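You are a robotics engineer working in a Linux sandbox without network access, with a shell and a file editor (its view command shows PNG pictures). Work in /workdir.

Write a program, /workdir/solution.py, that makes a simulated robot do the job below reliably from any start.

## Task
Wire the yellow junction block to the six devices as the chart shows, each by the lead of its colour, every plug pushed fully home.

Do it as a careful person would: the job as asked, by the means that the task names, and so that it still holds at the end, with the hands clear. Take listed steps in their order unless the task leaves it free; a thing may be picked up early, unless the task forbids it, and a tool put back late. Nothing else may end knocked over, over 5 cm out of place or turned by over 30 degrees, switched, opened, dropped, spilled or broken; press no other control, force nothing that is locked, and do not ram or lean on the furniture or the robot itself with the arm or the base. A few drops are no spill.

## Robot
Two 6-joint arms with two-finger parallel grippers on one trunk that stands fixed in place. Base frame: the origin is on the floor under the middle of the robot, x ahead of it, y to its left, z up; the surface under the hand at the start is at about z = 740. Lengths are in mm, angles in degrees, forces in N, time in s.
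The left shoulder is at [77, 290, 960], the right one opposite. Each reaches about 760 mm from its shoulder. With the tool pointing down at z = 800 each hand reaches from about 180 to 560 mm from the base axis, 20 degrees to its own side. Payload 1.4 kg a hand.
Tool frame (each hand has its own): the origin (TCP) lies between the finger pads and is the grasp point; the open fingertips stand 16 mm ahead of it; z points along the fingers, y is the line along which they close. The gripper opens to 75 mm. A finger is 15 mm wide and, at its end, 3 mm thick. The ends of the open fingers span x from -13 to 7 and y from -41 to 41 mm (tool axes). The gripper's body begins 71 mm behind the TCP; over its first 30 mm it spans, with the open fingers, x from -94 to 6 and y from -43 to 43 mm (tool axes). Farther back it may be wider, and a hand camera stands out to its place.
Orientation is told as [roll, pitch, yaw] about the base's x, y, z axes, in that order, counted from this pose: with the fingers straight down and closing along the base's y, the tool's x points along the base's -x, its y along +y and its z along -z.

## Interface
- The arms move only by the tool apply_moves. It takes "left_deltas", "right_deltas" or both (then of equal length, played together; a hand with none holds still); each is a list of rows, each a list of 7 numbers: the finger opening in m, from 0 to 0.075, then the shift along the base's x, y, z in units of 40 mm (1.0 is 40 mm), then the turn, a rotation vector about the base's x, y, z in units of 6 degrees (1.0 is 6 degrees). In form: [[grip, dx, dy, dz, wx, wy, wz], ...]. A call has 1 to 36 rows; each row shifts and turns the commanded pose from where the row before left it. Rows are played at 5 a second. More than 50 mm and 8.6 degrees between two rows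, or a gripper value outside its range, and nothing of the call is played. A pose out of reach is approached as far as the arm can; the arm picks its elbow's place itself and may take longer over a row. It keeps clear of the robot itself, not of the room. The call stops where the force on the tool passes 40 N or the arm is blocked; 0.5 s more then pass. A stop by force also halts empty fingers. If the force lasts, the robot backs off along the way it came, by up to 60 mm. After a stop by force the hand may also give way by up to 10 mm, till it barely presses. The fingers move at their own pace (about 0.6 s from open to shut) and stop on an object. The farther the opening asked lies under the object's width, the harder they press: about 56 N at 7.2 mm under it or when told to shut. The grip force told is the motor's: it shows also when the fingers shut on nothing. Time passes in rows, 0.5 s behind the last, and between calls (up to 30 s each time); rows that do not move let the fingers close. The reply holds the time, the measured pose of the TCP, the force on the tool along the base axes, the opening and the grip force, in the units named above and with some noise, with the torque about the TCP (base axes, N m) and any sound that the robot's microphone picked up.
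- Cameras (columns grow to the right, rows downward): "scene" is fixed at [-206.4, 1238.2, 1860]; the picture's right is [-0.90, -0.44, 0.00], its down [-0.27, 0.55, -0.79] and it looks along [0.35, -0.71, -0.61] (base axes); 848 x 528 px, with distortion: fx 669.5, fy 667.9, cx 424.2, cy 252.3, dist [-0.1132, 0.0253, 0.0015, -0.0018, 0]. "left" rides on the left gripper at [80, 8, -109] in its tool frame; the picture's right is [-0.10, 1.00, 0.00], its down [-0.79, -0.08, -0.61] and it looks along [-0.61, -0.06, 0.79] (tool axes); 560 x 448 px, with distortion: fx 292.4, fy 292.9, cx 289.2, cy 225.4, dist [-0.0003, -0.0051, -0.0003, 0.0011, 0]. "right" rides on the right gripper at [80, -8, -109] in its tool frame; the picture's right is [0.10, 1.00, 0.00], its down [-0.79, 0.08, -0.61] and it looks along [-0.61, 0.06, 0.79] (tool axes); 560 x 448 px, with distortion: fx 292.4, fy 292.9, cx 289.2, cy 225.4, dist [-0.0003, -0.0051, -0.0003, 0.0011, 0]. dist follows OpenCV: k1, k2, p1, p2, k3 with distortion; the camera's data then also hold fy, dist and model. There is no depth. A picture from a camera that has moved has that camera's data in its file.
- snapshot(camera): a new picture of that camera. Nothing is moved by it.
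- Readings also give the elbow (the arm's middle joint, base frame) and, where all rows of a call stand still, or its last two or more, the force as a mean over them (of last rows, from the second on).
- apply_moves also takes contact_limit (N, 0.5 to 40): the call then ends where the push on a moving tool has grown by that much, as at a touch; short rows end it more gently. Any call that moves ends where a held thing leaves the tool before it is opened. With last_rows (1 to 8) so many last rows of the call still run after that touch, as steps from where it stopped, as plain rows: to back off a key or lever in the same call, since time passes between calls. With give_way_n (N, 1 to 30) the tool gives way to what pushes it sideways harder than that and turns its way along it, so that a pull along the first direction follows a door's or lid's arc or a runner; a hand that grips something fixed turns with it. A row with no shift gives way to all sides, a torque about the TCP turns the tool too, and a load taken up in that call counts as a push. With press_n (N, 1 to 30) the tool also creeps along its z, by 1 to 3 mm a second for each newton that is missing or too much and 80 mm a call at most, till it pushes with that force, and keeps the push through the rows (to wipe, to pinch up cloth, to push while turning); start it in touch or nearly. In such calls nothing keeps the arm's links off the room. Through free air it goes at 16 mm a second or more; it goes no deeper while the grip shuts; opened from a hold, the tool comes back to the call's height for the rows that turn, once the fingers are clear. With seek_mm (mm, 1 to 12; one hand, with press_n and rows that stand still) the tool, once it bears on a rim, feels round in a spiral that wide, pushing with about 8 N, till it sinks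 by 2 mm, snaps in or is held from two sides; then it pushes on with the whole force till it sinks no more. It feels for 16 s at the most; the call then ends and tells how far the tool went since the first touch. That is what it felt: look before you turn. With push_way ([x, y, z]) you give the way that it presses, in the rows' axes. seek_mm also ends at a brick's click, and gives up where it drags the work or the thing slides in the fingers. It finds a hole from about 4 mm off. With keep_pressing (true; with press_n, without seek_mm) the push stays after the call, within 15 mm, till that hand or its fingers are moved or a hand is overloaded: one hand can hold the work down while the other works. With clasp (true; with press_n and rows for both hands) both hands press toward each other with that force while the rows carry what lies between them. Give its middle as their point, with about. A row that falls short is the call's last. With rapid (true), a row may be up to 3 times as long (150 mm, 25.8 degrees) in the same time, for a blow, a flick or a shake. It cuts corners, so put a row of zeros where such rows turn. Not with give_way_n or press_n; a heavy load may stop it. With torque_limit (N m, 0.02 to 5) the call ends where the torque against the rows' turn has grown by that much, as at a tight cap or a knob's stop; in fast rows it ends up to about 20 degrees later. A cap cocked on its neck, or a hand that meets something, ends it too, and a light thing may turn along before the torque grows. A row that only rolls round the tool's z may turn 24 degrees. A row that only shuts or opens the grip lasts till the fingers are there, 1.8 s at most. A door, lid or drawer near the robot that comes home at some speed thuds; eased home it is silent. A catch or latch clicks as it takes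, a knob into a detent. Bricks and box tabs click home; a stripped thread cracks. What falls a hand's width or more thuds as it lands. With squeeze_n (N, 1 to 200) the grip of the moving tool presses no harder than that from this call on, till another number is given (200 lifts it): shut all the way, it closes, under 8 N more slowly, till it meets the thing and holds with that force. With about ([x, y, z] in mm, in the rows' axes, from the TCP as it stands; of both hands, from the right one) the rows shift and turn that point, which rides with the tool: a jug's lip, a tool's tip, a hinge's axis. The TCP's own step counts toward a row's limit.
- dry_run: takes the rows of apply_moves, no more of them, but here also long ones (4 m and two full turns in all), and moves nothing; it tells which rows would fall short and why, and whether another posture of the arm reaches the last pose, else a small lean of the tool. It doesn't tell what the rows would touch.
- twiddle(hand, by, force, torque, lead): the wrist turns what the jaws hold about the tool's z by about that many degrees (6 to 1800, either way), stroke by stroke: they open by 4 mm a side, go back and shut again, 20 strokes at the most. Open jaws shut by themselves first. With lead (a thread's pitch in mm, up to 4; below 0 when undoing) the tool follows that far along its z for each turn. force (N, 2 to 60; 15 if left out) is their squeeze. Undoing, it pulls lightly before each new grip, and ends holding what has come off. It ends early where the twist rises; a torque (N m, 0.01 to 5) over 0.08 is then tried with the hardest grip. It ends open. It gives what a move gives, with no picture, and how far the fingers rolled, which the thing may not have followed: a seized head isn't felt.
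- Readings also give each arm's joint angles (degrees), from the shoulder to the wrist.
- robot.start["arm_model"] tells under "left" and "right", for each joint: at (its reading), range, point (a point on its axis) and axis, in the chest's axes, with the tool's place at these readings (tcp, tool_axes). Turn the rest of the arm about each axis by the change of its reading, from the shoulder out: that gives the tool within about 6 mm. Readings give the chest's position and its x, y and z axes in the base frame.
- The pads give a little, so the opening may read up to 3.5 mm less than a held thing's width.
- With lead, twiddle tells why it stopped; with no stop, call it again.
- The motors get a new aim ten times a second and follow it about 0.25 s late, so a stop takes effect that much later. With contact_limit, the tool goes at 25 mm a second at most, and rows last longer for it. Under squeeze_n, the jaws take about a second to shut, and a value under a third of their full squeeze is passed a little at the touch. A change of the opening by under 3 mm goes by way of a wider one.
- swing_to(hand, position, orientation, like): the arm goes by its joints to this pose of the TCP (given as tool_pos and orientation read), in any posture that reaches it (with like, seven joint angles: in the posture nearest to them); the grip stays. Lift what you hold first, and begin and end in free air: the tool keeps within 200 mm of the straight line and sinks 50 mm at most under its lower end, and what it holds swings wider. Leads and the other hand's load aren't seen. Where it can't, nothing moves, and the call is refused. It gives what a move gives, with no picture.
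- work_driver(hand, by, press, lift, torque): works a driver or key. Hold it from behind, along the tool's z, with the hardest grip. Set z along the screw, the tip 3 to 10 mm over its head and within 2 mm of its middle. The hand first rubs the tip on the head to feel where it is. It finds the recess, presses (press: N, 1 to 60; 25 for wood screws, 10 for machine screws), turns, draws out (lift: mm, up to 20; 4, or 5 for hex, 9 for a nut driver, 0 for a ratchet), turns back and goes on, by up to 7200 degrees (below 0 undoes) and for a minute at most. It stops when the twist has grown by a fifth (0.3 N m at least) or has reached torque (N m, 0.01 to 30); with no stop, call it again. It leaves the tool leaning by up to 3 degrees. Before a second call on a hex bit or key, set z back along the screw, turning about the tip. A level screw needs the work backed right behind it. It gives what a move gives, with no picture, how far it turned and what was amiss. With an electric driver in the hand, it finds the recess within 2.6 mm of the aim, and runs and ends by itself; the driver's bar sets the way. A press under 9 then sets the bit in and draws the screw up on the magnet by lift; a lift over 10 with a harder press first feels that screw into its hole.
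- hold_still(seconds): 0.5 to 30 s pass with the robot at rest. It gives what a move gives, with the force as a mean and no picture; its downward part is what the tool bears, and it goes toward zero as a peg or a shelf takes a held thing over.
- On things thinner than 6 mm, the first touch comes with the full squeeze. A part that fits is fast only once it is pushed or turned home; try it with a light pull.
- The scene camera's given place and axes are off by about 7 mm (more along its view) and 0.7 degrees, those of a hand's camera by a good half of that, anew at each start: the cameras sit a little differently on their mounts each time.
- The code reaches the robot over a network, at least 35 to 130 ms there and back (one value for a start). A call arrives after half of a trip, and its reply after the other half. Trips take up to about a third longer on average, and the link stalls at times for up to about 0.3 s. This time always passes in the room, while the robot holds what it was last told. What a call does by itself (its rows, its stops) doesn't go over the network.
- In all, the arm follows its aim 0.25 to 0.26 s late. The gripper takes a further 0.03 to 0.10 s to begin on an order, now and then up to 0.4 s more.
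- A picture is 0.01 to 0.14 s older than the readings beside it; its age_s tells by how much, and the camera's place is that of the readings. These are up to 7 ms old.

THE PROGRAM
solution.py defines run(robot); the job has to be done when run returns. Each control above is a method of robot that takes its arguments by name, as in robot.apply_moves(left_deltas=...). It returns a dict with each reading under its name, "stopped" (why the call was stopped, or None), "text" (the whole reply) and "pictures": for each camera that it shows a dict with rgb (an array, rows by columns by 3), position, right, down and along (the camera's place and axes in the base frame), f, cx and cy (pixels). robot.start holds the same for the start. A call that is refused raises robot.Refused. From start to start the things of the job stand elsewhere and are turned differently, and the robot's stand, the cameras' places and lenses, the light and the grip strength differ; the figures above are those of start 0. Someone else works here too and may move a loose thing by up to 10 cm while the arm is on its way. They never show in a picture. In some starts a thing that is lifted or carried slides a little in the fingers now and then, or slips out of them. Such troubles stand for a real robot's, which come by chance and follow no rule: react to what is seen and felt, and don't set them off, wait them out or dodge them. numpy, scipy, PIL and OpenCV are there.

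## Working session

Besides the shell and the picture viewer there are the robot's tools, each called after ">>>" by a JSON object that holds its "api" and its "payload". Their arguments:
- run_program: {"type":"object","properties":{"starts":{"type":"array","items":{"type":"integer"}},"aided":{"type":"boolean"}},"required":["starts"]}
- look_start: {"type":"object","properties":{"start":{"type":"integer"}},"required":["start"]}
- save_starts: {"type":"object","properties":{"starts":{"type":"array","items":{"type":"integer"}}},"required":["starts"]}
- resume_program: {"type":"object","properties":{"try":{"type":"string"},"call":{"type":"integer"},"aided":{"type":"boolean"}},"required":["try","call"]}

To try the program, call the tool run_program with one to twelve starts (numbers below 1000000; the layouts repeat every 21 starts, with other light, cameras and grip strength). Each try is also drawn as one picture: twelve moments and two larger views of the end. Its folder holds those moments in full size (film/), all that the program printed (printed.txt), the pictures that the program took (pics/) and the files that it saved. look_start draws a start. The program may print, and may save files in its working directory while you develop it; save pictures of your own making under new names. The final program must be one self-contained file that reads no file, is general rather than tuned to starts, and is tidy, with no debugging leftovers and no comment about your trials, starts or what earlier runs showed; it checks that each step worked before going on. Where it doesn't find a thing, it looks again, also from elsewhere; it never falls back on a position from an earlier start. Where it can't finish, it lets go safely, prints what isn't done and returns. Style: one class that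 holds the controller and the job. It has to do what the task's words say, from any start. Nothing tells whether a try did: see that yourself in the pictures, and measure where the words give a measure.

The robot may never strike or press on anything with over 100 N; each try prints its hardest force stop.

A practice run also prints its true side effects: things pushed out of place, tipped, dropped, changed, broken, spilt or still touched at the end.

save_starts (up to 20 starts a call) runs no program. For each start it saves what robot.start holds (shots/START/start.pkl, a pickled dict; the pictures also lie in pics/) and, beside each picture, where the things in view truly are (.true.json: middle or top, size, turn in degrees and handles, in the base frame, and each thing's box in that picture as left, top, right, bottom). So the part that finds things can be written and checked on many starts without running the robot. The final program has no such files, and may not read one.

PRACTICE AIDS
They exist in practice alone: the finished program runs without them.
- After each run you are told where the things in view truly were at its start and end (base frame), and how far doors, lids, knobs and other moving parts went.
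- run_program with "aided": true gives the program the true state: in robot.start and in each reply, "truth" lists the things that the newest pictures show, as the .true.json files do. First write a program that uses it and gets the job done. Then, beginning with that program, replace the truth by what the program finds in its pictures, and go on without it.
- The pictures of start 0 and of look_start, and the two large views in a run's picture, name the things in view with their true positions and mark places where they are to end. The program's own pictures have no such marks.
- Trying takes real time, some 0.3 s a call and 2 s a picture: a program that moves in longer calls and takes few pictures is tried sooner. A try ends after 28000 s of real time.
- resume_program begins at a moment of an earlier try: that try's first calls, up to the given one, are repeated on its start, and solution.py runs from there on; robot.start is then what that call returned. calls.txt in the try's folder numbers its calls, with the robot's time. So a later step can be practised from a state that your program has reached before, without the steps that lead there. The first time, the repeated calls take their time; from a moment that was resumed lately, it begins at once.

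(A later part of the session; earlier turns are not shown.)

```bash
cd /workdir && cat src/d_job.py
```

```text
    # ------------------------------------------------------------ looking at the bench

    def sight(self, hand):
        view = self.look(hand)
        return Sight(view.lens, self.camera(view), self.hidden(view))

    def missing(self, colour):
        return [socket for socket, wanted in self.wanted.items() if wanted == colour and socket not in self.home]

    def survey(self, thorough):
        """The loose plugs, seen from above. Also checks the filled sockets; both hands end parked."""
        self.sights = []
        places = [(-190, 130, 170, 18)] + thorough * [(-170, 340, 170, 18), (-210, 350, 250, -6), (-210, 90, 250, -6)]
        for hand, side in SIDE.items():
            for x, y, z, lean in places:
                self.move(hand, tool_pose((x, side * y, z), lean), grip=OPEN, rest=2)
                self.sights.append(self.sight(hand))
            self.park(hand)
        self.sights += [self.sight(hand) for hand in SIDE]
        stubs = {socket: self.stub(socket) for socket in self.pushed}
        self.home = {socket for socket in self.pushed if stubs[socket].covered}
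        colours = [colour for colour in COLOURS
                   if self.missing(colour) or any(self.wanted[k] == colour and not stubs[k].shown for k in self.home)]
        found = distinct([plug for sight in self.sights
                          for plug in sight.plugs(np.array([-170, sight.camera[1, 3]]), 240, colours)
                          if plug.match > 0.75 and middle_of(plug.pose)[0] < -22 and is_solid(self.sights, plug)])
        plugs = []
        for colour in colours:
            own = [plug for plug in found if plug.colour == colour]
            for socket in [k for k in self.home if self.wanted[k] == colour and not stubs[k].shown]:
                if sum(plug.match > 0.9 for plug in own) > len(self.missing(colour)):
                    self.home.remove(socket)
            plugs += own[:len(self.missing(colour))]
        for plug in plugs:
            plug.obstruction = obstruction(self.sights, plug.pose, plug.colour)
        return plugs

    def stub(self, socket):
        """Whether the pictures show the right cable leaving a socket, and whether anything at all is there."""
        points = (self.socket(socket) + grid(np.array([-56, -3, 0]), 1.5 * Y, 2 * X, 5, 8)
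                  + np.array([-3, 0, 3])[:, None, None, None] * Z)
        shown = occupied(self.sights, points, self.wanted[socket]).max((0, 2)).mean() > 0.4
        covered = occupied(self.sights, points, "any").max((0, 2)).mean() > 0.4
        return SimpleNamespace(shown=shown, covered=covered)

    def crowding(self, spots, colour):
        """How much lies on the bench about each spot, the lead of this colour aside."""
        corner, cell = np.array([-340.0, -460, 5]), 4
        points = grid(corner, cell * Y, cell * X, 240, 90)
        total, weight = 0.003, 0.01
        for sight in self.sights:
            others = np.clip(sight.solid - cv2.dilate(sight.shares[colour], np.ones((5, 5), np.uint8)), 0, 1)
            shown = sight.at(np.where(sight.on_bench, others, np.nan), points)
            near = np.isfinite(shown) * np.exp(-np.abs(points[..., 1] - sight.camera[1, 3]) / 100)
            total, weight = total + np.nan_to_num(shown) * near, weight + near
        crowd = cv2.GaussianBlur((total / weight).astype(np.float32), (0, 0), 18 / cell)
        return np.nan_to_num(sample(crowd, (np.asarray(spots)[None, :, 1::-1] - corner[1::-1]) / cell)[0], nan=1)

    # ------------------------------------------------------------ what the arms can do

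    def can_reach(self, hand, pose):
        camera = self.station @ pose @ self.mount(hand)
        return (camera[0, 3] > 205 or pose[2, 3] > 150) and self.posture(hand, pose, 4) is not None

    def can_take(self, hand, plug, lean=LEAN):
        """Whether the hand gets down to a plug, clear of the boxes and of the plugs in them."""
        pose = plug @ inverse(held(lean))
        corners = carry(pose, np.vstack([finger_corners(AJAR, side) for side in (1, -1)]))
        edges = corners + np.linspace(0, 1, 8)[:, None, None, None] * (corners[:, None] - corners)
        if ((edges[..., 0] > -3) & (edges[..., 2] < BOX_TOP)).any():
            return False
        for socket in self.home:
            x, y, _ = carry(inverse(plug), self.socket(socket) - np.outer((10, 25, 42), X)).T
            if ((-55 < x) & (x < 6) & (np.abs(y) < 31)).any():
                return False
        return all(self.can_reach(hand, shifted(pose, height * Z)) for height in (0, 110))

    def grasp_of(self, hand, plug):
        """The plug's pose as the fingers will leave it, for they may come a little askew; or None."""
        return next((pose for pose in (turned(plug, angle) for angle in (0, 10, -10, 20, -20))
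                     if self.can_take(hand, pose)), None)

    def can_plug(self, hand, socket):
        return all(self.can_reach(hand, frame(place=self.socket(socket) + off) @ inverse(held(LEAN)))
                   for off in (5 * X, 40 * Z - 60 * X))

    def handy(self, spot, socket, headings):
        """The share of `headings` at which a plug on `spot` can be taken straight to a socket."""
        return max((np.mean([self.can_take(hand, lying(spot, yaw)) for yaw in headings])
                    for hand in self.pluggers[socket]), default=0)

    def aloft(self, hand, x, y, z):
        """Pose for a hanging lead: the higher the hand, the more its fingers point up and away."""
        rise = ramp(z, 100, HOIST_Z)
        bearing = heading(carry(self.station, (x, y, z)) - self.arms[hand].model.points[0])
        return tool_pose((x, y, z), LEAN + 85 * rise, min(0.5, 1.5 * rise) * bearing)

    def way_down(self, hand, spot, socket):
        """Poses that lay a hanging lead's lower plug on `spot`, pointing ahead, and end near a socket."""
        x, y = spot[:2]
        span = self.sockets[socket] - y
        return [self.aloft(hand, *place) for place in (
            (x + 35, y, HOIST_Z), (x + 35, y, 490), (x - 20, y, 420), (x - 55, y + 0.3 * span, 300),
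            (-150, y + 0.8 * span, 170))]

    # ------------------------------------------------------------ handling a lead

    def go(self, hand, *poses, **options):
        cut_short = self.move(hand, *poses, **options)
        if cut_short:
            raise Trouble(f"the {hand} hand was stopped: {cut_short}")

    def go_by(self, hand, shift, rows=1, rest=0):
        grip = self.arms[hand].grip
        return self.play({hand: [(grip, self.station[:3, :3] @ shift / rows, STILL)] * rows + [(grip, STILL, STILL)] * rest})

    def settle(self, hand, pose):
        """Makes up for what the arm trails behind its command."""
        for _ in range(2):
            shift = gap(self.tool(hand), pose)[0]
            if np.abs(shift).max() < 0.7:
                break
            self.go_by(hand, shift, rest=2)

    def holding(self, hand):
        return self.arms[hand].grip == 0 and self.reply[hand + "_width"] > 1

    def check_hold(self, hand):
        if not self.holding(hand):
            raise Trouble(f"the lead has slipped out of the {hand} hand")

    def draw(self, hand, *poses):
        """Moves what the hand holds in short steps, and stops if the soft wrist shows that it is caught."""
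        for row in self.rows_to(hand, poses, 18):
            cut_short = self.play({hand: [row]})
            self.check_hold(hand)
            lag = gap(self.reading(hand), self.arms[hand].aim)[0]
            if cut_short or np.linalg.norm(lag) > 13:
                self.play({hand: [(0, -row[1], -row[2])]})
                raise Trouble(f"the lead in the {hand} hand is caught")

    def pinch(self, hand, grasp, lean, widths):
        """Sets the fingers on the bench about `grasp` and shuts them; returns its pose in the tool frame."""
        pose = grasp @ inverse(held(lean))
        self.go(hand, shifted(pose, 18 * Z), rest=1)
        self.move(hand, shifted(pose, 2 * Z), shifted(pose, -6 * Z), step=3, contact_limit=7, rest=2)
        tool = self.tool(hand)
        height = carry(tool, FINGERTIP)[2]
        if height > 9:
            raise Trouble(f"something is in the way of the {hand} fingers")
        self.set_grip(hand, 0)
        self.note('touch', 'height', height.round(1), 'width', self.reply[hand + "_width"])
        if not widths[0] < self.reply[hand + "_width"] < widths[1]:
            self.set_grip(hand, AJAR)
            raise Trouble(f"the {hand} fingers did not get a clean hold")
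        along = (carry(tool, FINGERTIP) - carry(pose, FINGERTIP)) @ grasp[:3, 0]
        return held(lean - turn_of(pose[:3, :3].T @ tool[:3, :3])[1], HOLD_AT + along, height if height > 4 else TOUCH_Z)

    def hover(self, hand, grasp, lean):
        """Brings the fingers over `grasp` and looks again."""
        pose = grasp @ inverse(held(lean))
        self.go(hand, shifted(pose, 110 * Z), shifted(pose, CARRY_Z * Z), grip=AJAR, rest=2)
        return self.sight(hand)

    def take_plug(self, job):
        seen = self.hover(job.hand, job.grasp, job.lean).plugs(middle_of(job.grasp), 40, [job.colour])
        seen = [plug.pose for plug in seen if plug.match > 0.75 and plug.pose[:3, 0] @ job.plug[:3, 0] > 0.9
                and np.linalg.norm(middle_of(plug.pose) - middle_of(job.plug)) < 20]
        if not seen:
            raise Trouble(f"the {job.colour} plug has moved")
        return self.pinch(job.hand, seen[0] @ inverse(job.plug) @ job.grasp, job.lean, (10.5, 15))

    def take_cable(self, job):
        sight = self.hover(job.hand, job.grasp, job.lean)
        points = carry(job.grasp, grid(np.array([-28, -8, job.height - PLUG_RADIUS]), Y, X, 17, 16))
        across = occupied([sight], points, job.colour).mean(0)
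        if across.max() < 0.5:
            raise Trouble(f"the {job.colour} lead has moved")
        grasp = job.grasp @ frame(place=np.average(np.arange(-8, 9), weights=across ** 2) * Y)
        return self.pinch(job.hand, grasp, job.lean, (1, 6.5))

    def hoist(self, job):
        """Draws the held lead out from under the others, and lays it on top of them."""
        hand = job.hand
        x, y, z = self.tool(hand)[:3, 3]
        self.draw(hand, *(self.aloft(hand, (x - 130) / 2, y, z) for z in (180, 300, 400)))
        top = self.aloft(hand, (x - 130) / 2, y, HOIST_Z)
        self.go(hand, top, step=10)
        self.check_hold(hand)
        shift, turn = gap(top, job.way[0])
        shares = (1 - np.cos(np.linspace(0, np.pi, 14 + int(np.linalg.norm(shift) / 30))[1:])) / 2
        self.go(hand, *(frame(spin(share * turn) @ top[:3, :3], top[:3, 3] + share * shift) for share in shares),
                step=48, rest=6)
        self.go(hand, *job.way[1:3], step=12)
        self.go(hand, *job.way[3:], step=20)
        self.check_hold(hand)

    def carry_to(self, hand, hold, goal, height=CARRY_Z):
        """Carries what the hand holds over the leads to above `goal`, clear of the boxes."""
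        start, end = (shifted(pose, (min(0, -60 - pose[0, 3]), 0, max(0, height - pose[2, 3])))
                      for pose in (self.tool(hand) @ hold, goal))
        turn = heading(end[:3, 0]) - heading(start[:3, 0])
        halfway = frame(spin(-turn / 2 * Z) @ end[:3, :3], (start[:3, 3] + end[:3, 3]) / 2)
        self.draw(hand, *(pose @ inverse(hold) for pose in ([start, end] if abs(turn) < 150 else [start, halfway, end])))

    def put_down(self, hand, hold, goal, ahead=STILL):
        """Lays what the hand holds at `goal`; its plug comes to lie `ahead` of there."""
        height = CARRY_Z + 0.8 * np.linalg.norm(ahead)
        self.carry_to(hand, hold, shifted(goal, 0.5 * ahead), height)
        pose = goal @ inverse(hold)
        self.go(hand, shifted(pose, 18 * Z + 0.2 * ahead), step=15)
        self.move(hand, pose, step=4, contact_limit=7)
        self.let_go(hand)

    def let_go(self, hand):
        self.set_grip(hand, max(AJAR, self.arms[hand].grip))
        tool = self.tool(hand)
        back = shifted(tool, -40 * tool[:3, 2])
        self.move(hand, *(pose for pose in (back, shifted(back, max(0, 120 - back[2, 3]) * Z))
                          if self.posture(hand, pose) is not None))

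    # ------------------------------------------------------------ plugging in

    def socket_seen(self, hand, socket):
        """Where the hand's picture shows a socket that it is close to."""
        view = self.look(hand)
        centre = self.socket(socket)
        places, _ = self.rings_in(view, centre[1] + 22, centre[1] - 22, 22)
        self.note('socket', socket, (places - centre[1:]).round(1).tolist())
        near = [place for place in places if np.linalg.norm(place - centre[1:]) < 6]
        return np.r_[0, near[0]] if near else centre

    def pressing(self, hand, pose, point, force):
        """The command under which the soft arm rests at `pose` while `point` pushes along x with `force`."""
        model = self.arms[hand].model
        angles = self.posture(hand, pose)
        if angles is None:
            raise Trouble(f"the {hand} hand cannot reach {pose[:3, 3].round()}")
        tool, axes, points = forward(model, angles)
        torque = np.einsum("ij,ij->i", axes, np.cross(carry(tool, point) - points, self.station[:3, 0] * force))
        give = GIVE * torque / 1000
        return forward(model, angles + np.sign(give) * np.interp(np.abs(give), (0, 12, 25), (0, 12, 16.5)))[0]

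    def press(self, hand, pose, point, forces, offset):
        rows, last = [], self.arms[hand].aim
        for force in forces:
            goal = shifted(self.pressing(hand, pose, point, force), offset)
            rows.append((self.arms[hand].grip, *gap(last, goal)))
            last = goal
        return self.play({hand: rows})

    def plug_in(self, hand, hold, socket):
        """Pushes the held plug home and lets go of it."""
        def at(place):
            return frame(place=place) @ inverse(hold)

        centre = self.socket(socket)
        self.carry_to(hand, hold, frame(place=centre))
        self.check(hand, hold, self.wanted[socket], 'carried')
        self.go(hand, at(centre - 50 * X), at(centre - 34 * X), step=15, rest=2)
        centre = self.socket_seen(hand, socket)
        for nudge in (STILL, 2.5 * Z, -2.5 * Z, 2.5 * Y, -2.5 * Y):
            near = at(centre + nudge - (PIN + 4) * X)
            self.go(hand, near, step=8, rest=2)
            self.settle(hand, near)
            self.check_hold(hand)
            offset = self.arms[hand].aim[:3, 3] - self.pressing(hand, near, hold[:3, 3], 0)[:3, 3]
            home = at(centre + nudge)
            self.go_by(hand, (PIN + 4) * X, 3)
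            stop = self.press(hand, home, hold[:3, 3], [2, 4, 6, 8, 10, 12, 14, 15, 15, 15], offset)
            snap = "snap" in self.reply["text"]
            deep = (self.tool(hand) @ hold)[0, 3]
            self.press(hand, home, hold[:3, 3], [11, 7, 3, 0, -2, -4, -4, -4] if not stop else [0, -2, -4, -4, -4], offset)
            depth = (self.tool(hand) @ hold)[0, 3]
            self.note('push', nudge, snap, 'deep', deep.round(1), 'pulled', depth.round(1), stop)
            if snap and depth > -12:
                self.press(hand, home, hold[:3, 3], [-2, 0, 1, 1], offset)
                self.pushed.add(socket)
                self.let_go(hand)
                return
            self.go(hand, at(centre - 25 * X))
        raise Trouble(f"the {self.wanted[socket]} plug did not go in")

    # ------------------------------------------------------------ choosing what to do

    def tried(self, colour, place):
        return sum(own == colour and np.linalg.norm(spot - place[:2]) < 25 for own, spot in self.setbacks)

    def landing(self, hand, colour):
        """Cost, socket for the held plug and way down that leave the other plug best placed; or None."""
        choices = []
        for first, second in permutations(self.missing(colour)):
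            if hand in self.pluggers[first]:
                outward = np.sign(self.sockets[second] - self.sockets[first])
                spots = np.array([(x, self.sockets[first] + outward * apart)
                                  for x in (-90, -110, -130) for apart in range(90, 300, 10)])
                costs = 5 * self.crowding(spots, colour) + np.abs(spots[:, 1] - self.sockets[second]) / 1200 - spots[:, 0] / 1000
                choices += [(cost, first, second, outward, spot) for cost, spot in zip(costs, spots)]
        best = None
        for cost, first, second, outward, spot in sorted(choices, key=lambda choice: choice[0]):
            if best and cost > best[0]:
                break
            way = self.way_down(hand, spot, first)
            if all(self.can_reach(hand, pose) for pose in way):
                cost += 2 * (1 - self.handy(spot + (10, 0), second, (0, 25 * outward, 45 * outward)))
                if best is None or cost < best[0]:
                    best = cost, first, way
        return best

    def resting_place(self, job):
        """Pose at which the hand best lays down what it holds, and how far ahead of it the plug then lies."""
        sockets = self.missing(job.colour)
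        anchors = [self.socket(k)[:2] for k in self.home if self.wanted[k] == job.colour]
        target = min((self.socket(k)[:2] - (90, 0) for k in sockets), key=lambda front: abs(front[1] - job.grasp[1, 3]))
        spots = np.array([(x, y) for x in range(-160, -60, 20) for y in range(-360, 400, 20)], float)
        costs = (5 * self.crowding(spots, job.colour) + np.linalg.norm(spots - target, axis=1) / 400
                 + [0.3 * self.tried(job.colour, spot) for spot in spots])
        best = None
        for cost, k, yaw in sorted((cost + abs(yaw) / 60, k, yaw) for k, cost in enumerate(costs) for yaw in range(-120, 121, 30)):
            if best and cost > best[0]:
                break
            ahead = job.reach * level(yaw)
            goal = lying(spots[k] - ahead[:2], yaw + 180 * job.reverse)
            if (all(np.linalg.norm(middle_of(goal)[:2] - anchor) < CABLE - 80 - job.reach for anchor in anchors)
                    and self.can_take(job.hand, goal, job.lean)
                    and self.can_reach(job.hand, shifted(goal @ inverse(held(job.lean)), 0.5 * ahead + (CARRY_Z + 0.8 * job.reach) * Z))):
                cost += 2 * (1 - max(self.handy(spots[k], socket, (yaw - 35, yaw, yaw + 35)) for socket in sockets))
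                if best is None or cost < best[0]:
                    best = cost, goal, ahead
        if best is None:
            return job.grasp, STILL
        self.setbacks.append((job.colour, middle_of(best[1])[:2] + best[2][:2]))
        return best[1:]

    def hindrance(self, plugs):
        """For each loose lead: how much the later ones get buried, at best, if it is the next."""
        def cover(colour, plug):
            loop = loop_between(*(self.sockets[k] for k in self.missing(colour)))
            body = carry(plug.pose, np.outer((-30, -15, 0), X))[:, None, :2]
            return np.exp(-(np.linalg.norm(loop - body, axis=2).min() / 25) ** 2)

        colours = list({plug.colour: None for plug in plugs if len(self.missing(plug.colour)) == 2})
        free = np.array([[1 - 0.8 * cover(colour, plug) for plug in plugs] for colour in colours])
        now = np.array([1 - 0.7 * min(1, plug.obstruction) for plug in plugs])
        least = {}
        for order in permutations(range(len(colours))) if colours else ():
            cost = 0.0
            for place, k in enumerate(order[1:], 1):
                buried = 1 - (now * free[list(order[:place])].prod(0))[[plug.colour == colours[k] for plug in plugs]]
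                cost += buried.prod() + 0.1 * buried.sum()
            least[colours[order[0]]] = min(cost, least.get(colours[order[0]], cost))
        return least

    def direct_jobs(self, plugs):
        """Jobs that take a plug to its socket."""
        hindrance, landings = self.hindrance(plugs), {}
        for plug in plugs:
            sockets = self.missing(plug.colour)
            for hand, side in SIDE.items():
                grasp = self.grasp_of(hand, plug.pose)
                if grasp is None:
                    continue
                job = SimpleNamespace(
                    colour=plug.colour, hand=hand, plug=plug.pose, grasp=grasp, lean=LEAN, reach=0, reverse=False,
                    socket=sockets[0], way=None,
                    cost=3 * plug.obstruction + self.tried(plug.colour, middle_of(plug.pose)) - side * grasp[1, 3] / 5000)
                if len(sockets) == 1 and hand in self.pluggers[job.socket]:
                    job.cost -= 5
                    yield job
                elif len(sockets) == 2:
                    if (hand, plug.colour) not in landings:
                        landings[hand, plug.colour] = self.landing(hand, plug.colour)
                    if landings[hand, plug.colour]:
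                        cost, job.socket, job.way = landings[hand, plug.colour]
                        job.cost += cost + hindrance[plug.colour]
                        yield job

    def shifting_jobs(self, plugs):
        """Jobs that only move a plug to a better place, holding it or the cable near it."""
        for colour in COLOURS:
            own = [plug for plug in plugs if plug.colour == colour]
            holds = [(plug.pose, plug.pose, 0) for plug in own]
            for plug in own:
                holds += [(None, pose, 25 + STRIDE * k) for k, pose in enumerate(trace(self.sights, plug.pose, colour), 1)]
            if len(own) < len(self.missing(colour)):
                for start in [plug.pose for plug in own] + [frame(place=self.socket(k)) for k in self.home if self.wanted[k] == colour]:
                    holds += [(None, pose @ frame(spin(180 * Z)), 25 + CABLE - STRIDE * k)
                              for k, pose in enumerate(trace(self.sights, start, colour), 1)]
            for plug, pose, reach in holds:
                if plug is None and not 45 < reach < 280:
                    continue
                place = pose[:3, 3] if plug is None else middle_of(plug)
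                along = lying(place, heading(pose[:3, 0]))
                cost = (2.2 - 5 * (len(self.missing(colour)) == 1) + self.tried(colour, place) + reach / 150
                        + 3 * obstruction(self.sights, along, colour, 8 if reach == 0 else -10))
                for hand, reverse, lean in product(SIDE, (False, True), (LEAN, 10)):
                    yield SimpleNamespace(colour=colour, hand=hand, plug=plug, grasp=turned(along, 180 * reverse), lean=lean,
                                          reach=min(reach, 140), reverse=reverse, socket=None, way=None, height=place[2],
                                          cost=cost + 0.5 * reverse + 0.05 * (lean != LEAN) - SIDE[hand] * place[1] / 5000)

    def next_job(self, plugs):
        best = min(self.direct_jobs(plugs), key=lambda job: job.cost, default=None)
        for job in sorted(self.shifting_jobs(plugs), key=lambda job: job.cost):
            if best and best.cost < job.cost:
                break
            if self.can_take(job.hand, job.grasp, job.lean):
                return job
        return best

    # ------------------------------------------------------------ the job

    def carry_out(self, job):
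        hand = job.hand
        hold = self.take_cable(job) if job.plug is None else self.take_plug(job)
        try:
            if job.way:
                self.hoist(job)
            if job.socket is not None:
                self.plug_in(hand, hold, job.socket)
        finally:
            if self.holding(hand):
                self.put_down(hand, hold, *self.resting_place(job))

    def wire(self):
        self.pluggers = {socket: [hand for hand in SIDE if self.can_plug(hand, socket)] for socket in self.wanted}
        thorough = False
        for _ in range(40):
            plugs = self.survey(thorough)
            self.note('plugs', [(p.colour, middle_of(p.pose)[:2].round().tolist(), round(heading(p.pose[:3, 0])), round(p.match, 2), round(p.obstruction, 2)) for p in plugs], sorted(self.home), 'lost', self.pushed - self.home)
            loose = len(self.wanted) - len(self.home)
            if not loose:
                break
            job = self.next_job(plugs)
            if not thorough and (job is None or len(plugs) < loose and job.socket is None):
                thorough = True
                continue
            if job is None:
                break
            thorough = False
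            self.note('== job', job.colour, middle_of(job.grasp)[:2].round(), job.hand[0], job.socket, round(float(job.cost), 1), (job.reach, job.reverse) if job.way is None else (job.way[0][:2, 3] - (35, 0)).round())
            try:
                self.carry_out(job)
            except Trouble as trouble:
                self.note('TROUBLE', trouble)
                self.setbacks.append((job.colour, middle_of(job.grasp)[:2]))
                self.let_go(job.hand)
        self.note('== end')
```

```bash
cd /workdir && cat src/b_plug.py src/b_zchart.py
```

```text
# ---------------------------------------------------------------- plugs in pictures

# A plug's frame lies in the front face of its collar, x along the pin.
# Its parts: from, to (along x) and radius.
METAL_PARTS = np.array([(0, 8.5, 2.5), (-11.3, 0, 7.2)])
COLOURED_PARTS = np.array([(-30.2, -11.3, 6.9), (-32, -30, 6.0), (-34, -32, 4.8), (-39, -34, 3.9),
                           (-44.5, -39, 3.3), (-58, -44.5, 2.25)])
PLUG_RADIUS = 7.2
PIN = 9.0
STRIDE = 8.0                       # between the points of a traced cable
# Each colour against the bench's, as logarithms: red over blue, and magenta over green.
VIVID = {"orange": (1.41, -0.02), "yellow": (1.46, -0.41), "green": (0.04, -0.47), "purple": (0.0, 0.43)}
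NEUTRAL = 0.19                     # red over blue of grey, black and metal
COLOURS = [*VIVID, "grey", "black"]
BENCH_CORNERS = np.array([(-330, -425), (-3, 455)])


def tint_of(rgb):
    """Logarithms of red over blue, of magenta over green, and of the brightness."""
    return np.log(rgb + 3) @ np.float32([[1, 0.5, 1 / 3], [0, -1, 1 / 3], [-1, 0.5, 1 / 3]])


def ramp(value, low, high):
    return np.clip((value - low) / (high - low), 0, 1)


def finger_corners(opening, side):
    """Corners of a finger in the tool frame."""
    corners = np.array([(7, 0, 16.5), (-3, 0, 16.5), (7, 3, 16.5), (-3, 3, 16.5),
                        (7, 0, -50), (-62, 0, -50), (7, 24, -50), (-62, 24, -50)])
    return (corners + opening / 2 * Y) * (1, side, 1)


def hand_mask(lens, mount, opening):
    """True where a hand's picture shows the hand itself."""
    mask = np.zeros(lens["rgb"].shape[:2], np.uint8)
    for side in (1, -1):
        outline = cv2.convexHull(project(lens, mount, finger_corners(opening, side)).astype(np.float32))
        cv2.fillConvexPoly(mask, np.round(outline * 8).astype(np.int32), 1, shift=3)
    mask[int(project(lens, mount, (-62, 0, -50))[1]):] = 1
    return mask > 0


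class Sight:
    """A picture of the bench, sorted by how much each pixel shows of each lead's colour."""

    def __init__(self, lens, camera, hidden):
        self.lens, self.camera = lens, camera
        height, width = hidden.shape
        ray = rays(lens, camera, np.mgrid[:height, :width][::-1].reshape(2, -1).T).reshape(height, width, 3)
        self.rays = (ray / np.linalg.norm(ray, axis=2, keepdims=True)).astype(np.float32)
        self.hidden = hidden
        ground = camera[:2, 3] - ray[..., :2] * (camera[2, 3] / np.minimum(ray[..., 2:], -1e-3))
        self.on_bench = ~hidden & ((ground > BENCH_CORNERS[0]) & (ground < BENCH_CORNERS[1])).all(2)
        tint = tint_of(cv2.GaussianBlur(lens["rgb"].astype(np.float32), (0, 0), 0.7))
        self.tint = tint = tint - self.bench_tint(tint)
        tints = np.float32(list(VIVID.values()))
        length = np.linalg.norm(tints, axis=1)
        along = tint[..., :2] @ (tints.T / length)
        self.shares = {name: ramp(along[..., k] / length[k], 0.25, 0.75) * (along.argmax(2) == k)
                       for k, name in enumerate(VIVID)}
        vivid = np.max(list(self.shares.values()), axis=0)
        self.near_vivid = cv2.dilate(ramp(vivid, 0.1, 0.6), np.ones((5, 5), np.uint8))
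        neutral = ramp(tint[..., 0] / NEUTRAL, 0.25, 0.75)
        dark = ramp(-tint[..., 2], 0.15, 0.35)
        black = dark * ramp(tint[..., 0] - 0.15 * tint[..., 2], 0.07, 0.17) * (1 - vivid)
        self.shares.update(grey=neutral * (1 - dark) * (1 - self.near_vivid), black=black)
        self.solid = np.max([vivid, neutral, black], axis=0)
        sure = {**self.shares, "black": black * ramp(-tint[..., 2], 0.25, 0.45) * (1 - self.near_vivid), "any": self.solid}
        self.traces = {name: np.where(self.on_bench, ramp(cv2.GaussianBlur(share, (0, 0), 0.8), 0.15, 0.45), np.nan)
                       for name, share in sure.items()}

    def bench_tint(self, tint):
        """The bench's own tint at each pixel, soft shadows included."""
        small, weight = tint[::4, ::4], self.on_bench[::4, ::4].astype(np.float32)
        bench = np.median(small[weight > 0] if weight.any() else small.reshape(-1, 3), axis=0)
        for spread, reach in ((0.12, 24), (0.08, 10), (0.07, 4), (0.06, 2.5)):
            alike = weight * np.exp(-(((small - bench) * (1, 1, 0.2)) ** 2).sum(2) / spread ** 2).astype(np.float32)
            bench = ((cv2.GaussianBlur(small * alike[..., None], (0, 0), reach) + 0.01 * bench)
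                     / (cv2.GaussianBlur(alike, (0, 0), reach)[..., None] + 0.01))
        return cv2.resize(bench.astype(np.float32), tint.shape[1::-1])

    def at(self, image, points):
        return sample(image, project(self.lens, self.camera, points))

    def cover(self, ray, plug):
        """How much of each ray the plug's coloured parts and its metal would take up."""
        axis, origin = plug[:3, 0].astype(np.float32), (plug[:3, 3] - self.camera[:3, 3]).astype(np.float32)
        cos = ray @ axis
        sin2 = np.maximum(1 - cos * cos, 1e-3)
        aside2 = (ray @ np.cross(axis, origin)) ** 2 / sin2
        along = (cos * (ray @ origin) - axis @ origin) / sin2
        stretch = sin2 / np.maximum(cos * cos, 0.04)
        blur = 2.5 * np.linalg.norm(origin) / self.lens["f"]
        covers = []
        for parts in (COLOURED_PARTS, METAL_PARTS):
            first, last, radius = parts.T.astype(np.float32)[..., None]
            inside = (radius - np.sqrt(aside2 + (along - np.clip(along, first, last)) ** 2 * stretch)).max(0)
            covers.append(np.clip(0.5 + inside / blur, 0, 1))
        coloured, metal = covers
        return (coloured, metal * (1 - coloured)) if axis @ origin > 0 else (coloured * (1 - metal), metal)

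    def window(self, plug, colour, reach):
        """Rays, colour shares, solidity and weights of the pixels within `reach` of a plug's axis."""
        ends = carry(plug, np.outer((-48, 4), X))
        scale = self.lens["f"] / np.linalg.norm(ends.mean(0) - self.camera[:3, 3])
        mask = np.zeros(self.hidden.shape, np.uint8)
        cv2.line(mask, *project(self.lens, self.camera, ends).round().astype(int).tolist(), 1, int(2 * reach * scale) + 1)
        stride = max(1, int(scale * 0.9 + 0.5))
        where = tuple(stride * k for k in np.nonzero((mask & ~self.hidden)[::stride, ::stride]))
        others = np.max([self.shares[name][where] for name in VIVID if name != colour], axis=0)
        return SimpleNamespace(rays=self.rays[where], own=self.shares[colour][where], solid=self.solid[where],
                               uncovered=1 - others, plain=1 - self.near_vivid[where],
                               like_metal={"grey": 1, "black": 1, "yellow": 0.5}.get(colour, 0))

    def misfit(self, window, plug):
        coloured, metal = self.cover(window.rays, plug)
        return np.r_[(window.own - coloured) * (1 - metal * window.like_metal) * window.uncovered,
                     (window.solid - coloured - metal) * window.plain]

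    def match(self, plug, colour):
        """From 0 to 1: how well the picture shows a plug of that colour at that pose."""
        window = self.window(plug, colour, 11)
        coloured, metal = self.cover(window.rays, plug)
        shown = self.at(~self.hidden, carry(plug, np.outer((-42, -30, -20, -10, 0), X))[None])
        if not (shown > 0.5).all() or metal.sum() < 3:
            return 0.0
        own = window.own * (1 - metal * window.like_metal)
        shape = (own * coloured).sum() / np.sqrt((own * own).sum() * (window.uncovered * coloured ** 2).sum() + 1e-3)
        collar = 1 - ((1 - window.solid) * window.plain * metal).sum() / metal.sum()
        crowd = window.solid[coloured + metal < 0.1].mean()
        return float(shape * min(1.0, 0.25 + collar) * min(1.0, 1.6 - crowd))

    def fit(self, pose_of, colour, spread):
        """The plug's pose among `pose_of(values)` that the picture shows; `spread` is the values' usual size."""
        values = np.zeros(len(spread))
        for _ in range(2):
            window = self.window(pose_of(values), colour, 12)
            values = least_squares(lambda v: np.r_[self.misfit(window, pose_of(v)), v / spread], values,
                                   jac=lambda v: self.slopes(window, pose_of, v, spread), method="lm", ftol=1e-3).x
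        return pose_of(values)

    def slopes(self, window, pose_of, values, spread):
        steps = 0.5 * np.eye(len(values))
        return np.r_[np.transpose([self.misfit(window, pose_of(values + step))
                                   - self.misfit(window, pose_of(values - step)) for step in steps]),
                     np.diag(1 / np.array(spread, float))]

    def fit_lying(self, plug, colour):
        middle = carry(plug, -20 * X)
        yaw = heading(plug[:3, 0])
        return self.fit(lambda v: lying(middle + (v[0], v[1], 0), yaw + 2 * v[2]), colour, (10, 10, 10))

    def plugs(self, around, reach, colours):
        """The plugs that lie on the bench within `reach` of `around`, best match first."""
        corner = np.array([min(around[0] + reach, -8), around[1] + reach, PLUG_RADIUS])
        points = grid(corner, -Y, -X, 2 * reach, int(corner[0] - max(around[0] - reach, BENCH_CORNERS[0, 0])))
        disc = cv2.getStructuringElement(cv2.MORPH_ELLIPSE, (11, 11)).astype(np.float32)
        found = []
        for colour in colours:
            share = np.nan_to_num(self.at(self.shares[colour] * self.on_bench, points))
            score = cv2.GaussianBlur(cv2.filter2D(share, -1, disc / disc.sum()), (0, 0), 2)
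            for row, column in peaks(score, 9, 0.6)[:5]:
                middle = points[row, column]
                window = self.window(lying(middle, 0) @ frame(place=2 * X), colour, 30)
                guesses = sorted((lying(middle + shift * level(yaw), yaw) for yaw in range(0, 360, 15) for shift in (-6, 0, 6)),
                                 key=lambda guess: (self.misfit(window, guess) ** 2).sum())
                for guess in guesses[0], next(other for other in guesses if other[:3, 0] @ guesses[0][:3, 0] < -0.7):
                    plug = self.fit_lying(guess, colour)
                    found.append(SimpleNamespace(colour=colour, pose=plug, match=self.match(plug, colour)))
        return distinct(found)


def lying(middle, yaw):
    """Pose of a plug that lies on the bench with the middle of its coloured body at `middle`."""
    return frame(spin(yaw * Z), np.r_[middle[:2], PLUG_RADIUS] + 20 * level(yaw))


def middle_of(plug):
    return carry(plug, -20 * X)


def distinct(plugs):
    """Of plugs that would lie in one place, keeps the best match."""
    kept = []
    for plug in sorted(plugs, key=lambda plug: -plug.match):
        if plug.match > 0.6 and all(np.linalg.norm(middle_of(plug.pose) - middle_of(other.pose)) > 13 for other in kept):
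            kept.append(plug)
    return kept


def turned(plug, angle):
    """A plug's pose, turned about the upright through its middle."""
    return plug @ frame(place=-20 * X) @ frame(spin(angle * Z)) @ frame(place=20 * X)


def held(lean, along=HOLD_AT, height=TOUCH_Z):
    """Pose in the tool frame of a plug taken with the fingertips `height` above the bench."""
    tool = tool_pose((0, 0, 0), lean)
    return inverse(shifted(tool, (along, 0, height - PLUG_RADIUS) - carry(tool, FINGERTIP)))


def loop_between(first, second):
    """Points (x, y) along which a lead comes to lie between the sockets at these two y."""
    t = np.linspace(0, 1, 60)
    span = second - first
    depth = 0.44 * np.sqrt(max(CABLE ** 2 - span ** 2, 0))
    return np.c_[-45 - depth * 4 * t * (1 - t), first + span * t * t * (3 - 2 * t)]


def occupied(sights, points, colour):
    """From 0 to 1 for each point: how far all pictures that show it agree that this colour is there."""
    flat = points.reshape(len(points), -1, 3)
    shown = np.fmin.reduce([sight.at(sight.traces[colour], flat) for sight in sights])
    return np.nan_to_num(shown).reshape(points.shape[:-1])


def is_solid(sights, plug):
    """Whether no picture shows the bare bench where a plug's body would be."""
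    return occupied(sights, carry(plug.pose, grid(np.array([-28, -3, 0]), 2 * Y, 2 * X, 4, 8)), "any").mean() > 0.6


def obstruction(sights, pose, colour, front=8):
    """How many cables of other colours pass where the fingers take hold of a plug at `pose`."""
    heights = np.arange(2.0, 46, 3)
    points = carry(pose, grid(np.array([-38, -15, -pose[2, 3]]), 2 * X, 2 * Y, (38 + front) // 2, 16))
    points = points + heights[:, None, None, None] * Z
    others = {name: occupied(sights, points, name) for name in COLOURS if name != colour}
    if front > -10:
        for sight in sights:
            ray = points - sight.camera[:3, 3]
            aside = np.cross(ray, carry(pose, -3 * X) - sight.camera[:3, 3])
            for name in others.keys() - VIVID.keys():
                others[name] *= np.linalg.norm(aside, axis=-1) > 13 * np.linalg.norm(ray, axis=-1)
    harm = np.max(list(others.values()), axis=0) * (0.3 + 0.7 * ramp(heights, 9, 14))[:, None, None]
    return float(harm.max(0).sum() * 4 / 180)


def trace(sights, start, colour):
    """Poses, STRIDE apart, along the cable behind a plug at pose `start`; each points back toward the plug."""
    place, yaw, poses = carry(start, -45 * X), heading(start[:3, 0]), []
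    turns, climbs, ahead = np.linspace(-36, 36, 13), np.array([-0.5, -0.25, 0, 0.25]), np.arange(4, 28, 3)
    while len(poses) * STRIDE < CABLE - 30:
        ways = np.array([[climb * Z - level(yaw + turn) for climb in climbs] for turn in turns])
        points = place + ways[:, :, None] * ahead[:, None]
        points[..., 2] = np.maximum(points[..., 2], 3)
        support = np.average(occupied(sights, points, colour), axis=2, weights=1 / (ahead + 6))
        score = support - 0.1 * (turns[:, None] / 36) ** 2 - 0.1 * climbs
        turn, climb = np.unravel_index(score.argmax(), score.shape)
        if support[turn, climb] < 0.25:
            break
        place, yaw = place + STRIDE * unit(ways[turn, climb]), yaw + turns[turn]
        place[2] = max(place[2], 3)
        poses.append(frame(spin(yaw * Z), place))
    return poses


# ---------------------------------------------------------------- the chart

SHEET = (400, 320)                 # pixels of the chart seen head-on
CHART_ROWS = 72 + 44 * np.arange(6)
# The printed colours against the paper's, as tint_of gives them.
PRINTED = {"orange": (1.3, -0.05, -0.7), "yellow": (1.45, -0.55, -0.65), "green": (-0.3, -0.55, -0.95),
           "purple": (-0.4, 0.5, -0.7), "grey": (-0.15, 0.0, -0.4), "black": (-0.1, 0.0, -1.4)}


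def sheets(rgb):
    """Homographies from a head-on sheet to the large, bright, four-sided thing in an upside-down picture."""
    white = cv2.GaussianBlur(rgb.min(2), (0, 0), 0.8)
    square = np.float32([(0, 0), (1, 0), (1, 1), (0, 1)]) * np.float32(SHEET)
    for share in (0.8, 0.7, 0.88, 0.6):
        mask = (white > share * np.percentile(white, 97)).astype(np.uint8)
        outlines = cv2.findContours(mask, cv2.RETR_EXTERNAL, cv2.CHAIN_APPROX_NONE)[0]
        hull = cv2.approxPolyDP(cv2.convexHull(max(outlines, key=cv2.contourArea)), 2.5, True)[:, 0]
        ends = np.c_[hull, np.ones(len(hull))]
        sides = np.cross(ends, np.roll(ends, -1, 0))
        for chosen in combinations(np.argsort(-np.hypot(sides[:, 0], sides[:, 1]))[:5], 4):
            corners = np.cross(sides[sorted(chosen)], np.roll(sides[sorted(chosen)], -1, 0))
            if np.abs(corners[:, 2]).min() > 1:
                corners = np.float32(corners[:, :2] / corners[:, 2:])
                yield cv2.getPerspectiveTransform(square, np.roll(corners, -corners.sum(1).argmax(), 0))


def lettering(patch):
    """The dark print in the middle of a patch, cut to its bounds and brought to one size."""
    grey = patch.mean(2)
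    core = grey[len(grey) // 4:-len(grey) // 4, grey.shape[1] // 6:-grey.shape[1] // 6]
    dark, light = np.percentile(core, (3, 85))
    ink = 1 - ramp(grey, dark, light + 1)
    labels = cv2.connectedComponents((ink > 0.5).astype(np.uint8), connectivity=4)[1]
    rows, columns = np.nonzero(~np.isin(labels, np.r_[0, labels[[0, -1]].ravel(), labels[:, [0, -1]].ravel()]))
    if len(rows) < 0.03 * grey.size:
        return np.zeros(96 * 20)
    (top, bottom), (left, right) = np.percentile(rows, (0.5, 99.5)), np.percentile(columns, (0.5, 99.5))
    word = sample(ink, np.stack(np.meshgrid(np.linspace(left, right, 96), np.linspace(top, bottom, 20)), -1))
    word = cv2.GaussianBlur(word, (0, 0), 2).ravel()
    return unit(word - word.mean())


def chart_rows(rgb, hidden):
    """Colour and lettering of the device in each of the chart's rows, or None if they aren't all in view."""
    for homography in sheets(rgb):
        sheet, covered = (cv2.warpPerspective(image, homography, SHEET, flags=cv2.WARP_INVERSE_MAP | cv2.INTER_LINEAR,
                                              borderValue=1) for image in (rgb, hidden.astype(np.float32)))
        tint = tint_of(sheet)
        profile = np.median(tint[:, np.r_[62:90, 232:260]], axis=1)
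        bars, numbered, words = [], 0, []
        for row in CHART_ROWS:
            paper = np.median(profile[row - 16:row], axis=0)
            bars.append(max(profile[row + 4:row + 19] - paper, key=np.linalg.norm))
            numbered += np.median(tint[row - 12:row + 12, 20:54, 0]) - paper[0] > 0.7
            cell = np.s_[row - 20:row + 21, 266:392]
            words.append(lettering(sheet[cell]) * (covered[cell].mean() < 0.1))
        unlike = np.linalg.norm(np.array(bars)[:, None] - list(PRINTED.values()), axis=2)
        rows, colours = linear_sum_assignment(unlike)
        if numbered >= 5 and unlike[rows, colours].max() < 0.7:
            return [list(PRINTED)[k] for k in colours], np.array(words)
    return None
```

```bash
cd /workdir && cat src/dev.py exp.py dv.py lg.sh build.sh; sh lg.sh 014_start0 | cut -c1-220 | tail -50
```

```text
import pickle, time
class Dev(Wiring):
    def __init__(s, robot):
        s.log=[]; s.out=open('dev.txt','w')
        s.aided='truth' in robot.start
        class R:
            def __getattr__(_,k): return getattr(robot,k)
            def snapshot(_,**o):
                s.snap=robot.snapshot(**o); return s.snap
        super().__init__(R())
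    def say(s,*a):
        print(*a,file=s.out,flush=True)
    def play(s, rows, **o):
        r=super().play(rows,**o); R=s.reply
        for h in rows:
            T=s.tool(h); e=gap(s.reading(h),s.arms[h].aim)
            s.say('  t',R['time'],h[0],'n',len(rows[h]),o,'tcp',T[:3,3].round(1),'lag',e[0].round(1),'F',R[h+'_contact_force'],R.get(h+'_mean force',''),'w',R[h+'_width'],R[h+'_grip_force'],(R['stopped'] or '')[:110], *[l for l in R['text'].split('\n') if not l.startswith(('left_','right_','chest','time','left joints','right joints','stopped'))])
        return r
    def look(s,h,tag=''):
        v=super().look(h); v.tag=tag; v.time=s.reply['time']
        v.truth=None
        s.log.append(v); s.say('LOOK',len(s.log)-1,h,tag)
        return v
    def truth(s):
        r=s.robot.snapshot(camera='scene'); out=[]
        for t in r.get('truth',[]):
            if 'plug' in t['name']:
                out.append((t['name'].split()[0],carry(inverse(s.station),t['centre']),t['yaw']+90-heading(s.station[:3,0]),t['tilt']))
        return out
    def note(s,*a):
        s.say('#',s.reply['time'],*a)
    def check(s,h,hold,colour,tag):
        if not s.aided: return
        v=s.look(h,tag+' '+colour); v.hold=hold; v.colour=colour
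        c=carry(s.tool(h)@hold,-18*X)
        tr=[(n,p,y,t) for n,p,y,t in s.truths(v) if n==colour and np.linalg.norm(p-c)<40]
        v.truth=tr; v.model=c
        s.say('#   ',tag,'model',c.round(1),'truth',[(p.round(1).tolist(),round(y),t) for n,p,y,t in tr])
    def spy(s,colour,h,tag,n=1):
        if not s.aided: return
        for k in range(n):
            s.robot.snapshot(camera='scene'); T=s.tool(h)[:3,3]
            s.say('#   ',tag,'tcp',T.round(),[(p.round().tolist(),round(y),t) for n_,p,y,t in s.truths(None) if n_==colour and np.linalg.norm(p-T)>60])
            if k<n-1: s.go_by(h,STILL,2)
    def truths(s,v):
        return [(t['name'].split()[0],carry(inverse(s.station),t['centre']),t['yaw']+90-heading(s.station[:3,0]),t['tilt']) for t in s.snap.get('truth',[]) if 'plug' in t['name']]
    def dump(s,name='log.pkl'):
        st={k:v for k,v in s.__dict__.items() if k not in('robot','out','reply','log','views','snap','sights','aided')}
        def slim(v):
            d=dict(v.__dict__); d['rgb']=None; return SimpleNamespace(**d)
        st['views']=[slim(v) for v in s.views]; st['log']=[slim(v) for v in s.log]
        st['reply']={k:v for k,v in s.reply.items() if k!='pictures'}
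        pickle.dump(st,open(name,'wb'))
    def restore(s,name):
        st=pickle.load(open(name,'rb')); st.pop('reply'); st.pop('log'); s.__dict__.update(st)
        for v in s.views: v.rgb=v.lens['rgb'].astype(np.float32)
    def report(s):
        s.say('station',s.station[:3,3].round(1),round(heading(s.station[:3,0]),2),'sag',s.sag.round(2),'sockets',np.round(s.sockets,1))
        for h,a in s.arms.items(): s.say(h,a.offsets.round(2),a.mount_error.round(2),None if a.fingertips is None else a.fingertips[2].round(1).tolist())
        s.say('views',[(len(v.sockets),round(float(np.abs(project(v.lens,s.camera(v),[s.socket(k) for k in v.sockets])-list(v.sockets.values())).max()),1)) for v in s.views])
np.set_printoptions(suppress=True,linewidth=200)
RESUME=None
def run(robot):
    d=Dev(robot)
    try:
        if robot.start['time']>1:
            d.restore(RESUME)
            for h in SIDE: d.arms[h].aim=d.reading(h)
        else:
            d.calibrate(); d.report(); d.read_chart(); d.dump('cal.pkl')
        d.wire(); print('home',len(d.home),'setbacks',len(d.setbacks))
    finally:
        d.dump()
import sys
exec(open('/workdir/lib.py').read())
from mont import mont
def off(run,name='log.pkl'):
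    st=pickle.load(open(f'/workdir/runs/{run}/{name}','rb'))
    d=Dev.__new__(Dev); d.out=sys.stdout; d.__dict__.update(st)
    return d
def get(d,i):
    v=d.log[i]; v.rgb=v.lens['rgb'].astype(np.float32); return v
def upimg(v,lab=None,box=None,s=1,gamma=0.7):
    im=(np.clip((v.lens['rgb'][::-1,::-1,::-1]/255.)**gamma*1.1,0,1)*255).astype(np.uint8)
    if box: im=im[box[1]:box[3],box[0]:box[2]]
    im=cv2.resize(im,None,fx=s,fy=s,interpolation=cv2.INTER_CUBIC)
    if lab is not None: cv2.putText(im,str(lab),(4,18),0,0.6,(0,255,255),2)
    return im
def sight(d,v):
    return Sight(v.lens,d.camera(v),hand_mask(v.lens,d.mount(v.hand),v.opening))
def draw(S,plugs,s=1.0,box=None,lab=None,gamma=.7):
    im=(np.clip((S.lens['rgb'][...,::-1]/255.)**gamma*1.1,0,1)*255).astype(np.uint8)
    H,W=im.shape[:2]
    im=cv2.resize(im,None,fx=s,fy=s,interpolation=cv2.INTER_CUBIC); txt=[]
    def cont(m,c):
        m=cv2.resize(m.astype(np.float32),None,fx=s,fy=s)>.5
        cv2.drawContours(im,cv2.findContours(m.astype(np.uint8),cv2.RETR_LIST,cv2.CHAIN_APPROX_NONE)[0],-1,c,1)
    cont(S.hidden,(255,255,0))
    for p in plugs:
        pose=getattr(p,'pose',p)
        c,m=S.cover(S.rays.reshape(-1,3),pose)
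        cont(m.reshape(H,W),(255,255,255)); cont(c.reshape(H,W),(0,0,255))
        if hasattr(p,'match'): txt.append((f'{p.colour[:3]}{p.match:.2f}',project(S.lens,S.camera,pose[:3,3])))
    im=np.ascontiguousarray(im[::-1,::-1])
    for t,q in txt: cv2.putText(im,t,(int((W-q[0])*s)-20,int((H-q[1])*s)-12),0,.4,(0,255,255),1)
    if box: im=np.ascontiguousarray(im[int(box[1]*s):int(box[3]*s),int(box[0]*s):int(box[2]*s)])
    if lab is not None: cv2.putText(im,str(lab),(4,18),0,0.5,(0,255,255),1)
    return im
def mosaic(d,views,s=0.6,z=7.,lab=None):
    pts=grid(np.array([20,480,z]),-Y/s,-X/s,int(920*s),int(320*s)); acc=0; ws=1e-9
    for v in views:
        v.rgb=v.lens['rgb'].astype(np.float32); cam=d.camera(v); px=project(v.lens,cam,pts)
        im=sample(v.rgb,px); m=sample((~hand_mask(v.lens,d.mount(v.hand),v.opening)).astype(np.float32),px)
        ok=np.nan_to_num(m)>.99; im=np.nan_to_num(im); im=im/np.median(im[ok],axis=0)*(105,125,150)
        w=ok*np.exp(-np.abs(pts[...,1]-cam[1,3])/6.)
        w=w/1e-30*1e-30; acc=acc+im*w[...,None]; ws=ws*0+ws+w if np.ndim(ws) else w+1e-300
    im=np.ascontiguousarray(np.clip(acc/ws[...,None],0,255).astype(np.uint8)[...,::-1])
    if lab: cv2.putText(im,lab,(4,im.shape[0]-6),0,0.5,(0,255,255),1)
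    return im
def story(run,first=0,n=18,s=0.66,cols=3):
    import re
    d=off(run); L=open(f'/workdir/runs/{run}/dev.txt').read().split('\n'); looks=[]; ims=[]
    for l in L:
        if l.startswith('LOOK'): looks.append(int(l.split()[1]))
        if '== job' in l or '== end' in l:
            sv=[d.log[i] for i in looks[-4:] if d.log[i].opening>70 and d.camera(d.log[i])[2,3]>220][-4:]
            if len(ims)<first or len(ims)>=first+n: ims.append(None); continue
            ims.append(mosaic(d,sv,s,lab=f'{len(ims)} '+l[2:].replace('== job','').replace("'",'')[:56]))
    mont([i for i in ims if i is not None],'tmp/a.png',cols)
def surveys(run):
    d=off(run); looks=[]; out=[]
    for l in open(f'/workdir/runs/{run}/dev.txt'):
        if l.startswith('LOOK'): looks.append(int(l.split()[1]))
        if '== job' in l or '== end' in l:
            out.append(([i for i in looks[-4:] if d.log[i].opening>70 and d.camera(d.log[i])[2,3]>220][-4:],l[2:].strip()))
    return d,out
grep '^#' runs/$1/dev.txt | grep -E "${2:-job|TROUBLE|touch|push|socket|hover}" | sed 's/np.float64//g' | cut -c3-${3:-140}
cd /workdir; cat src/a_*.py $(ls src/b_*.py 2>/dev/null) src/c_*.py $(ls src/d_*.py 2>/dev/null) src/dev.py > lib.py; cat lib.py exp.py > solution.py; python3 -m py_compile solution.py
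93.9 == job yellow [ -58. -168.] r 8 0.6 [-90. -98.]
106.3 touch height 0.8 width 12.4
149.6 socket 8 [[-1.2, -0.2]]
158.4 push [0. 0. 0.] True deep 3.9 pulled -4.1 None
172.3 == job yellow [ -95. -117.] r 5 -5.0 (0, False)
184.7 touch height 1.4 width 12.4
194.0 socket 5 [[-1.4, 0.4]]
202.8 push [0. 0. 0.] True deep 6.0 pulled -3.4 None
216.1 == job grey [-94. -14.] l 0 0.4 [ -90. -185.]
228.2 touch height 2.5 width 12.4
272.2 socket 0 [[0.1, 0.9]]
282.1 push [0. 0. 0.] True deep 8.7 pulled -0.3 None
295.9 == job grey [ -92. -161.] r 9 -5.0 (0, False)
307.0 touch height 1.4 width 12.7
316.8 socket 9 [[-1.7, -0.1]]
324.4 push [0. 0. 0.] True deep 4.9 pulled -3.4 None
337.9 == job purple [-103.  372.] l 7 0.4 [-90. -40.]
347.5 touch height 0.8 width 12.4
393.2 socket 7 [[1.4, 0.7]]
400.8 push [0. 0. 0.] True deep 6.8 pulled -0.8 None
414.9 == job purple [-92. -18.] r 3 -5.0 (0, False)
426.4 touch height 2.4 width 12.7
436.6 socket 3 [[-1.6, 0.3]]
444.1 push [0. 0. 0.] True deep 7.7 pulled -2.7 None
458.2 == job orange [-77. 248.] l 1 0.3 [-90. 347.]
467.5 touch height -0.2 width 12.4
511.1 socket 1 [[0.3, 1.2]]
521.1 push [0. 0. 0.] True deep 7.1 pulled -2.1 None
535.4 == job orange [-84. 307.] l 11 -5.1 (0, False)
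545.2 touch height 0.6 width 12.4
556.5 socket 11 [[-0.2, 1.4]]
565.3 push [0. 0. 0.] True deep 6.8 pulled -1.7 None
580.0 == job black [-72.  24.] r 10 0.4 [-110.  -55.]
590.4 touch height 1.1 width 12.4
634.5 socket 10 [[-0.1, -0.5]]
643.3 push [0. 0. 0.] True deep 5.4 pulled -2.1 None
657.6 == job black [-114.  -73.] r 4 -5.0 (0, False)
667.9 touch height 1.9 width 12.7
677.8 socket 4 [[-1.3, 0.3]]
686.7 push [0. 0. 0.] True deep 7.3 pulled -2.6 None
700.2 == job green [-105. -287.] r 2 0.9 [-130.  109.]
708.4 touch height 1.0 width 12.4
754.2 socket 2 [[-1.4, 1.2]]
763.0 push [0. 0. 0.] True deep 7.7 pulled -3.3 None
776.9 == job green [-117.  136.] l 6 -4.1 (0, False)
787.0 touch height 2.4 width 12.4
800.9 socket 6 []
809.8 push [0. 0. 0.] True deep 7.3 pulled -0.2 None
```

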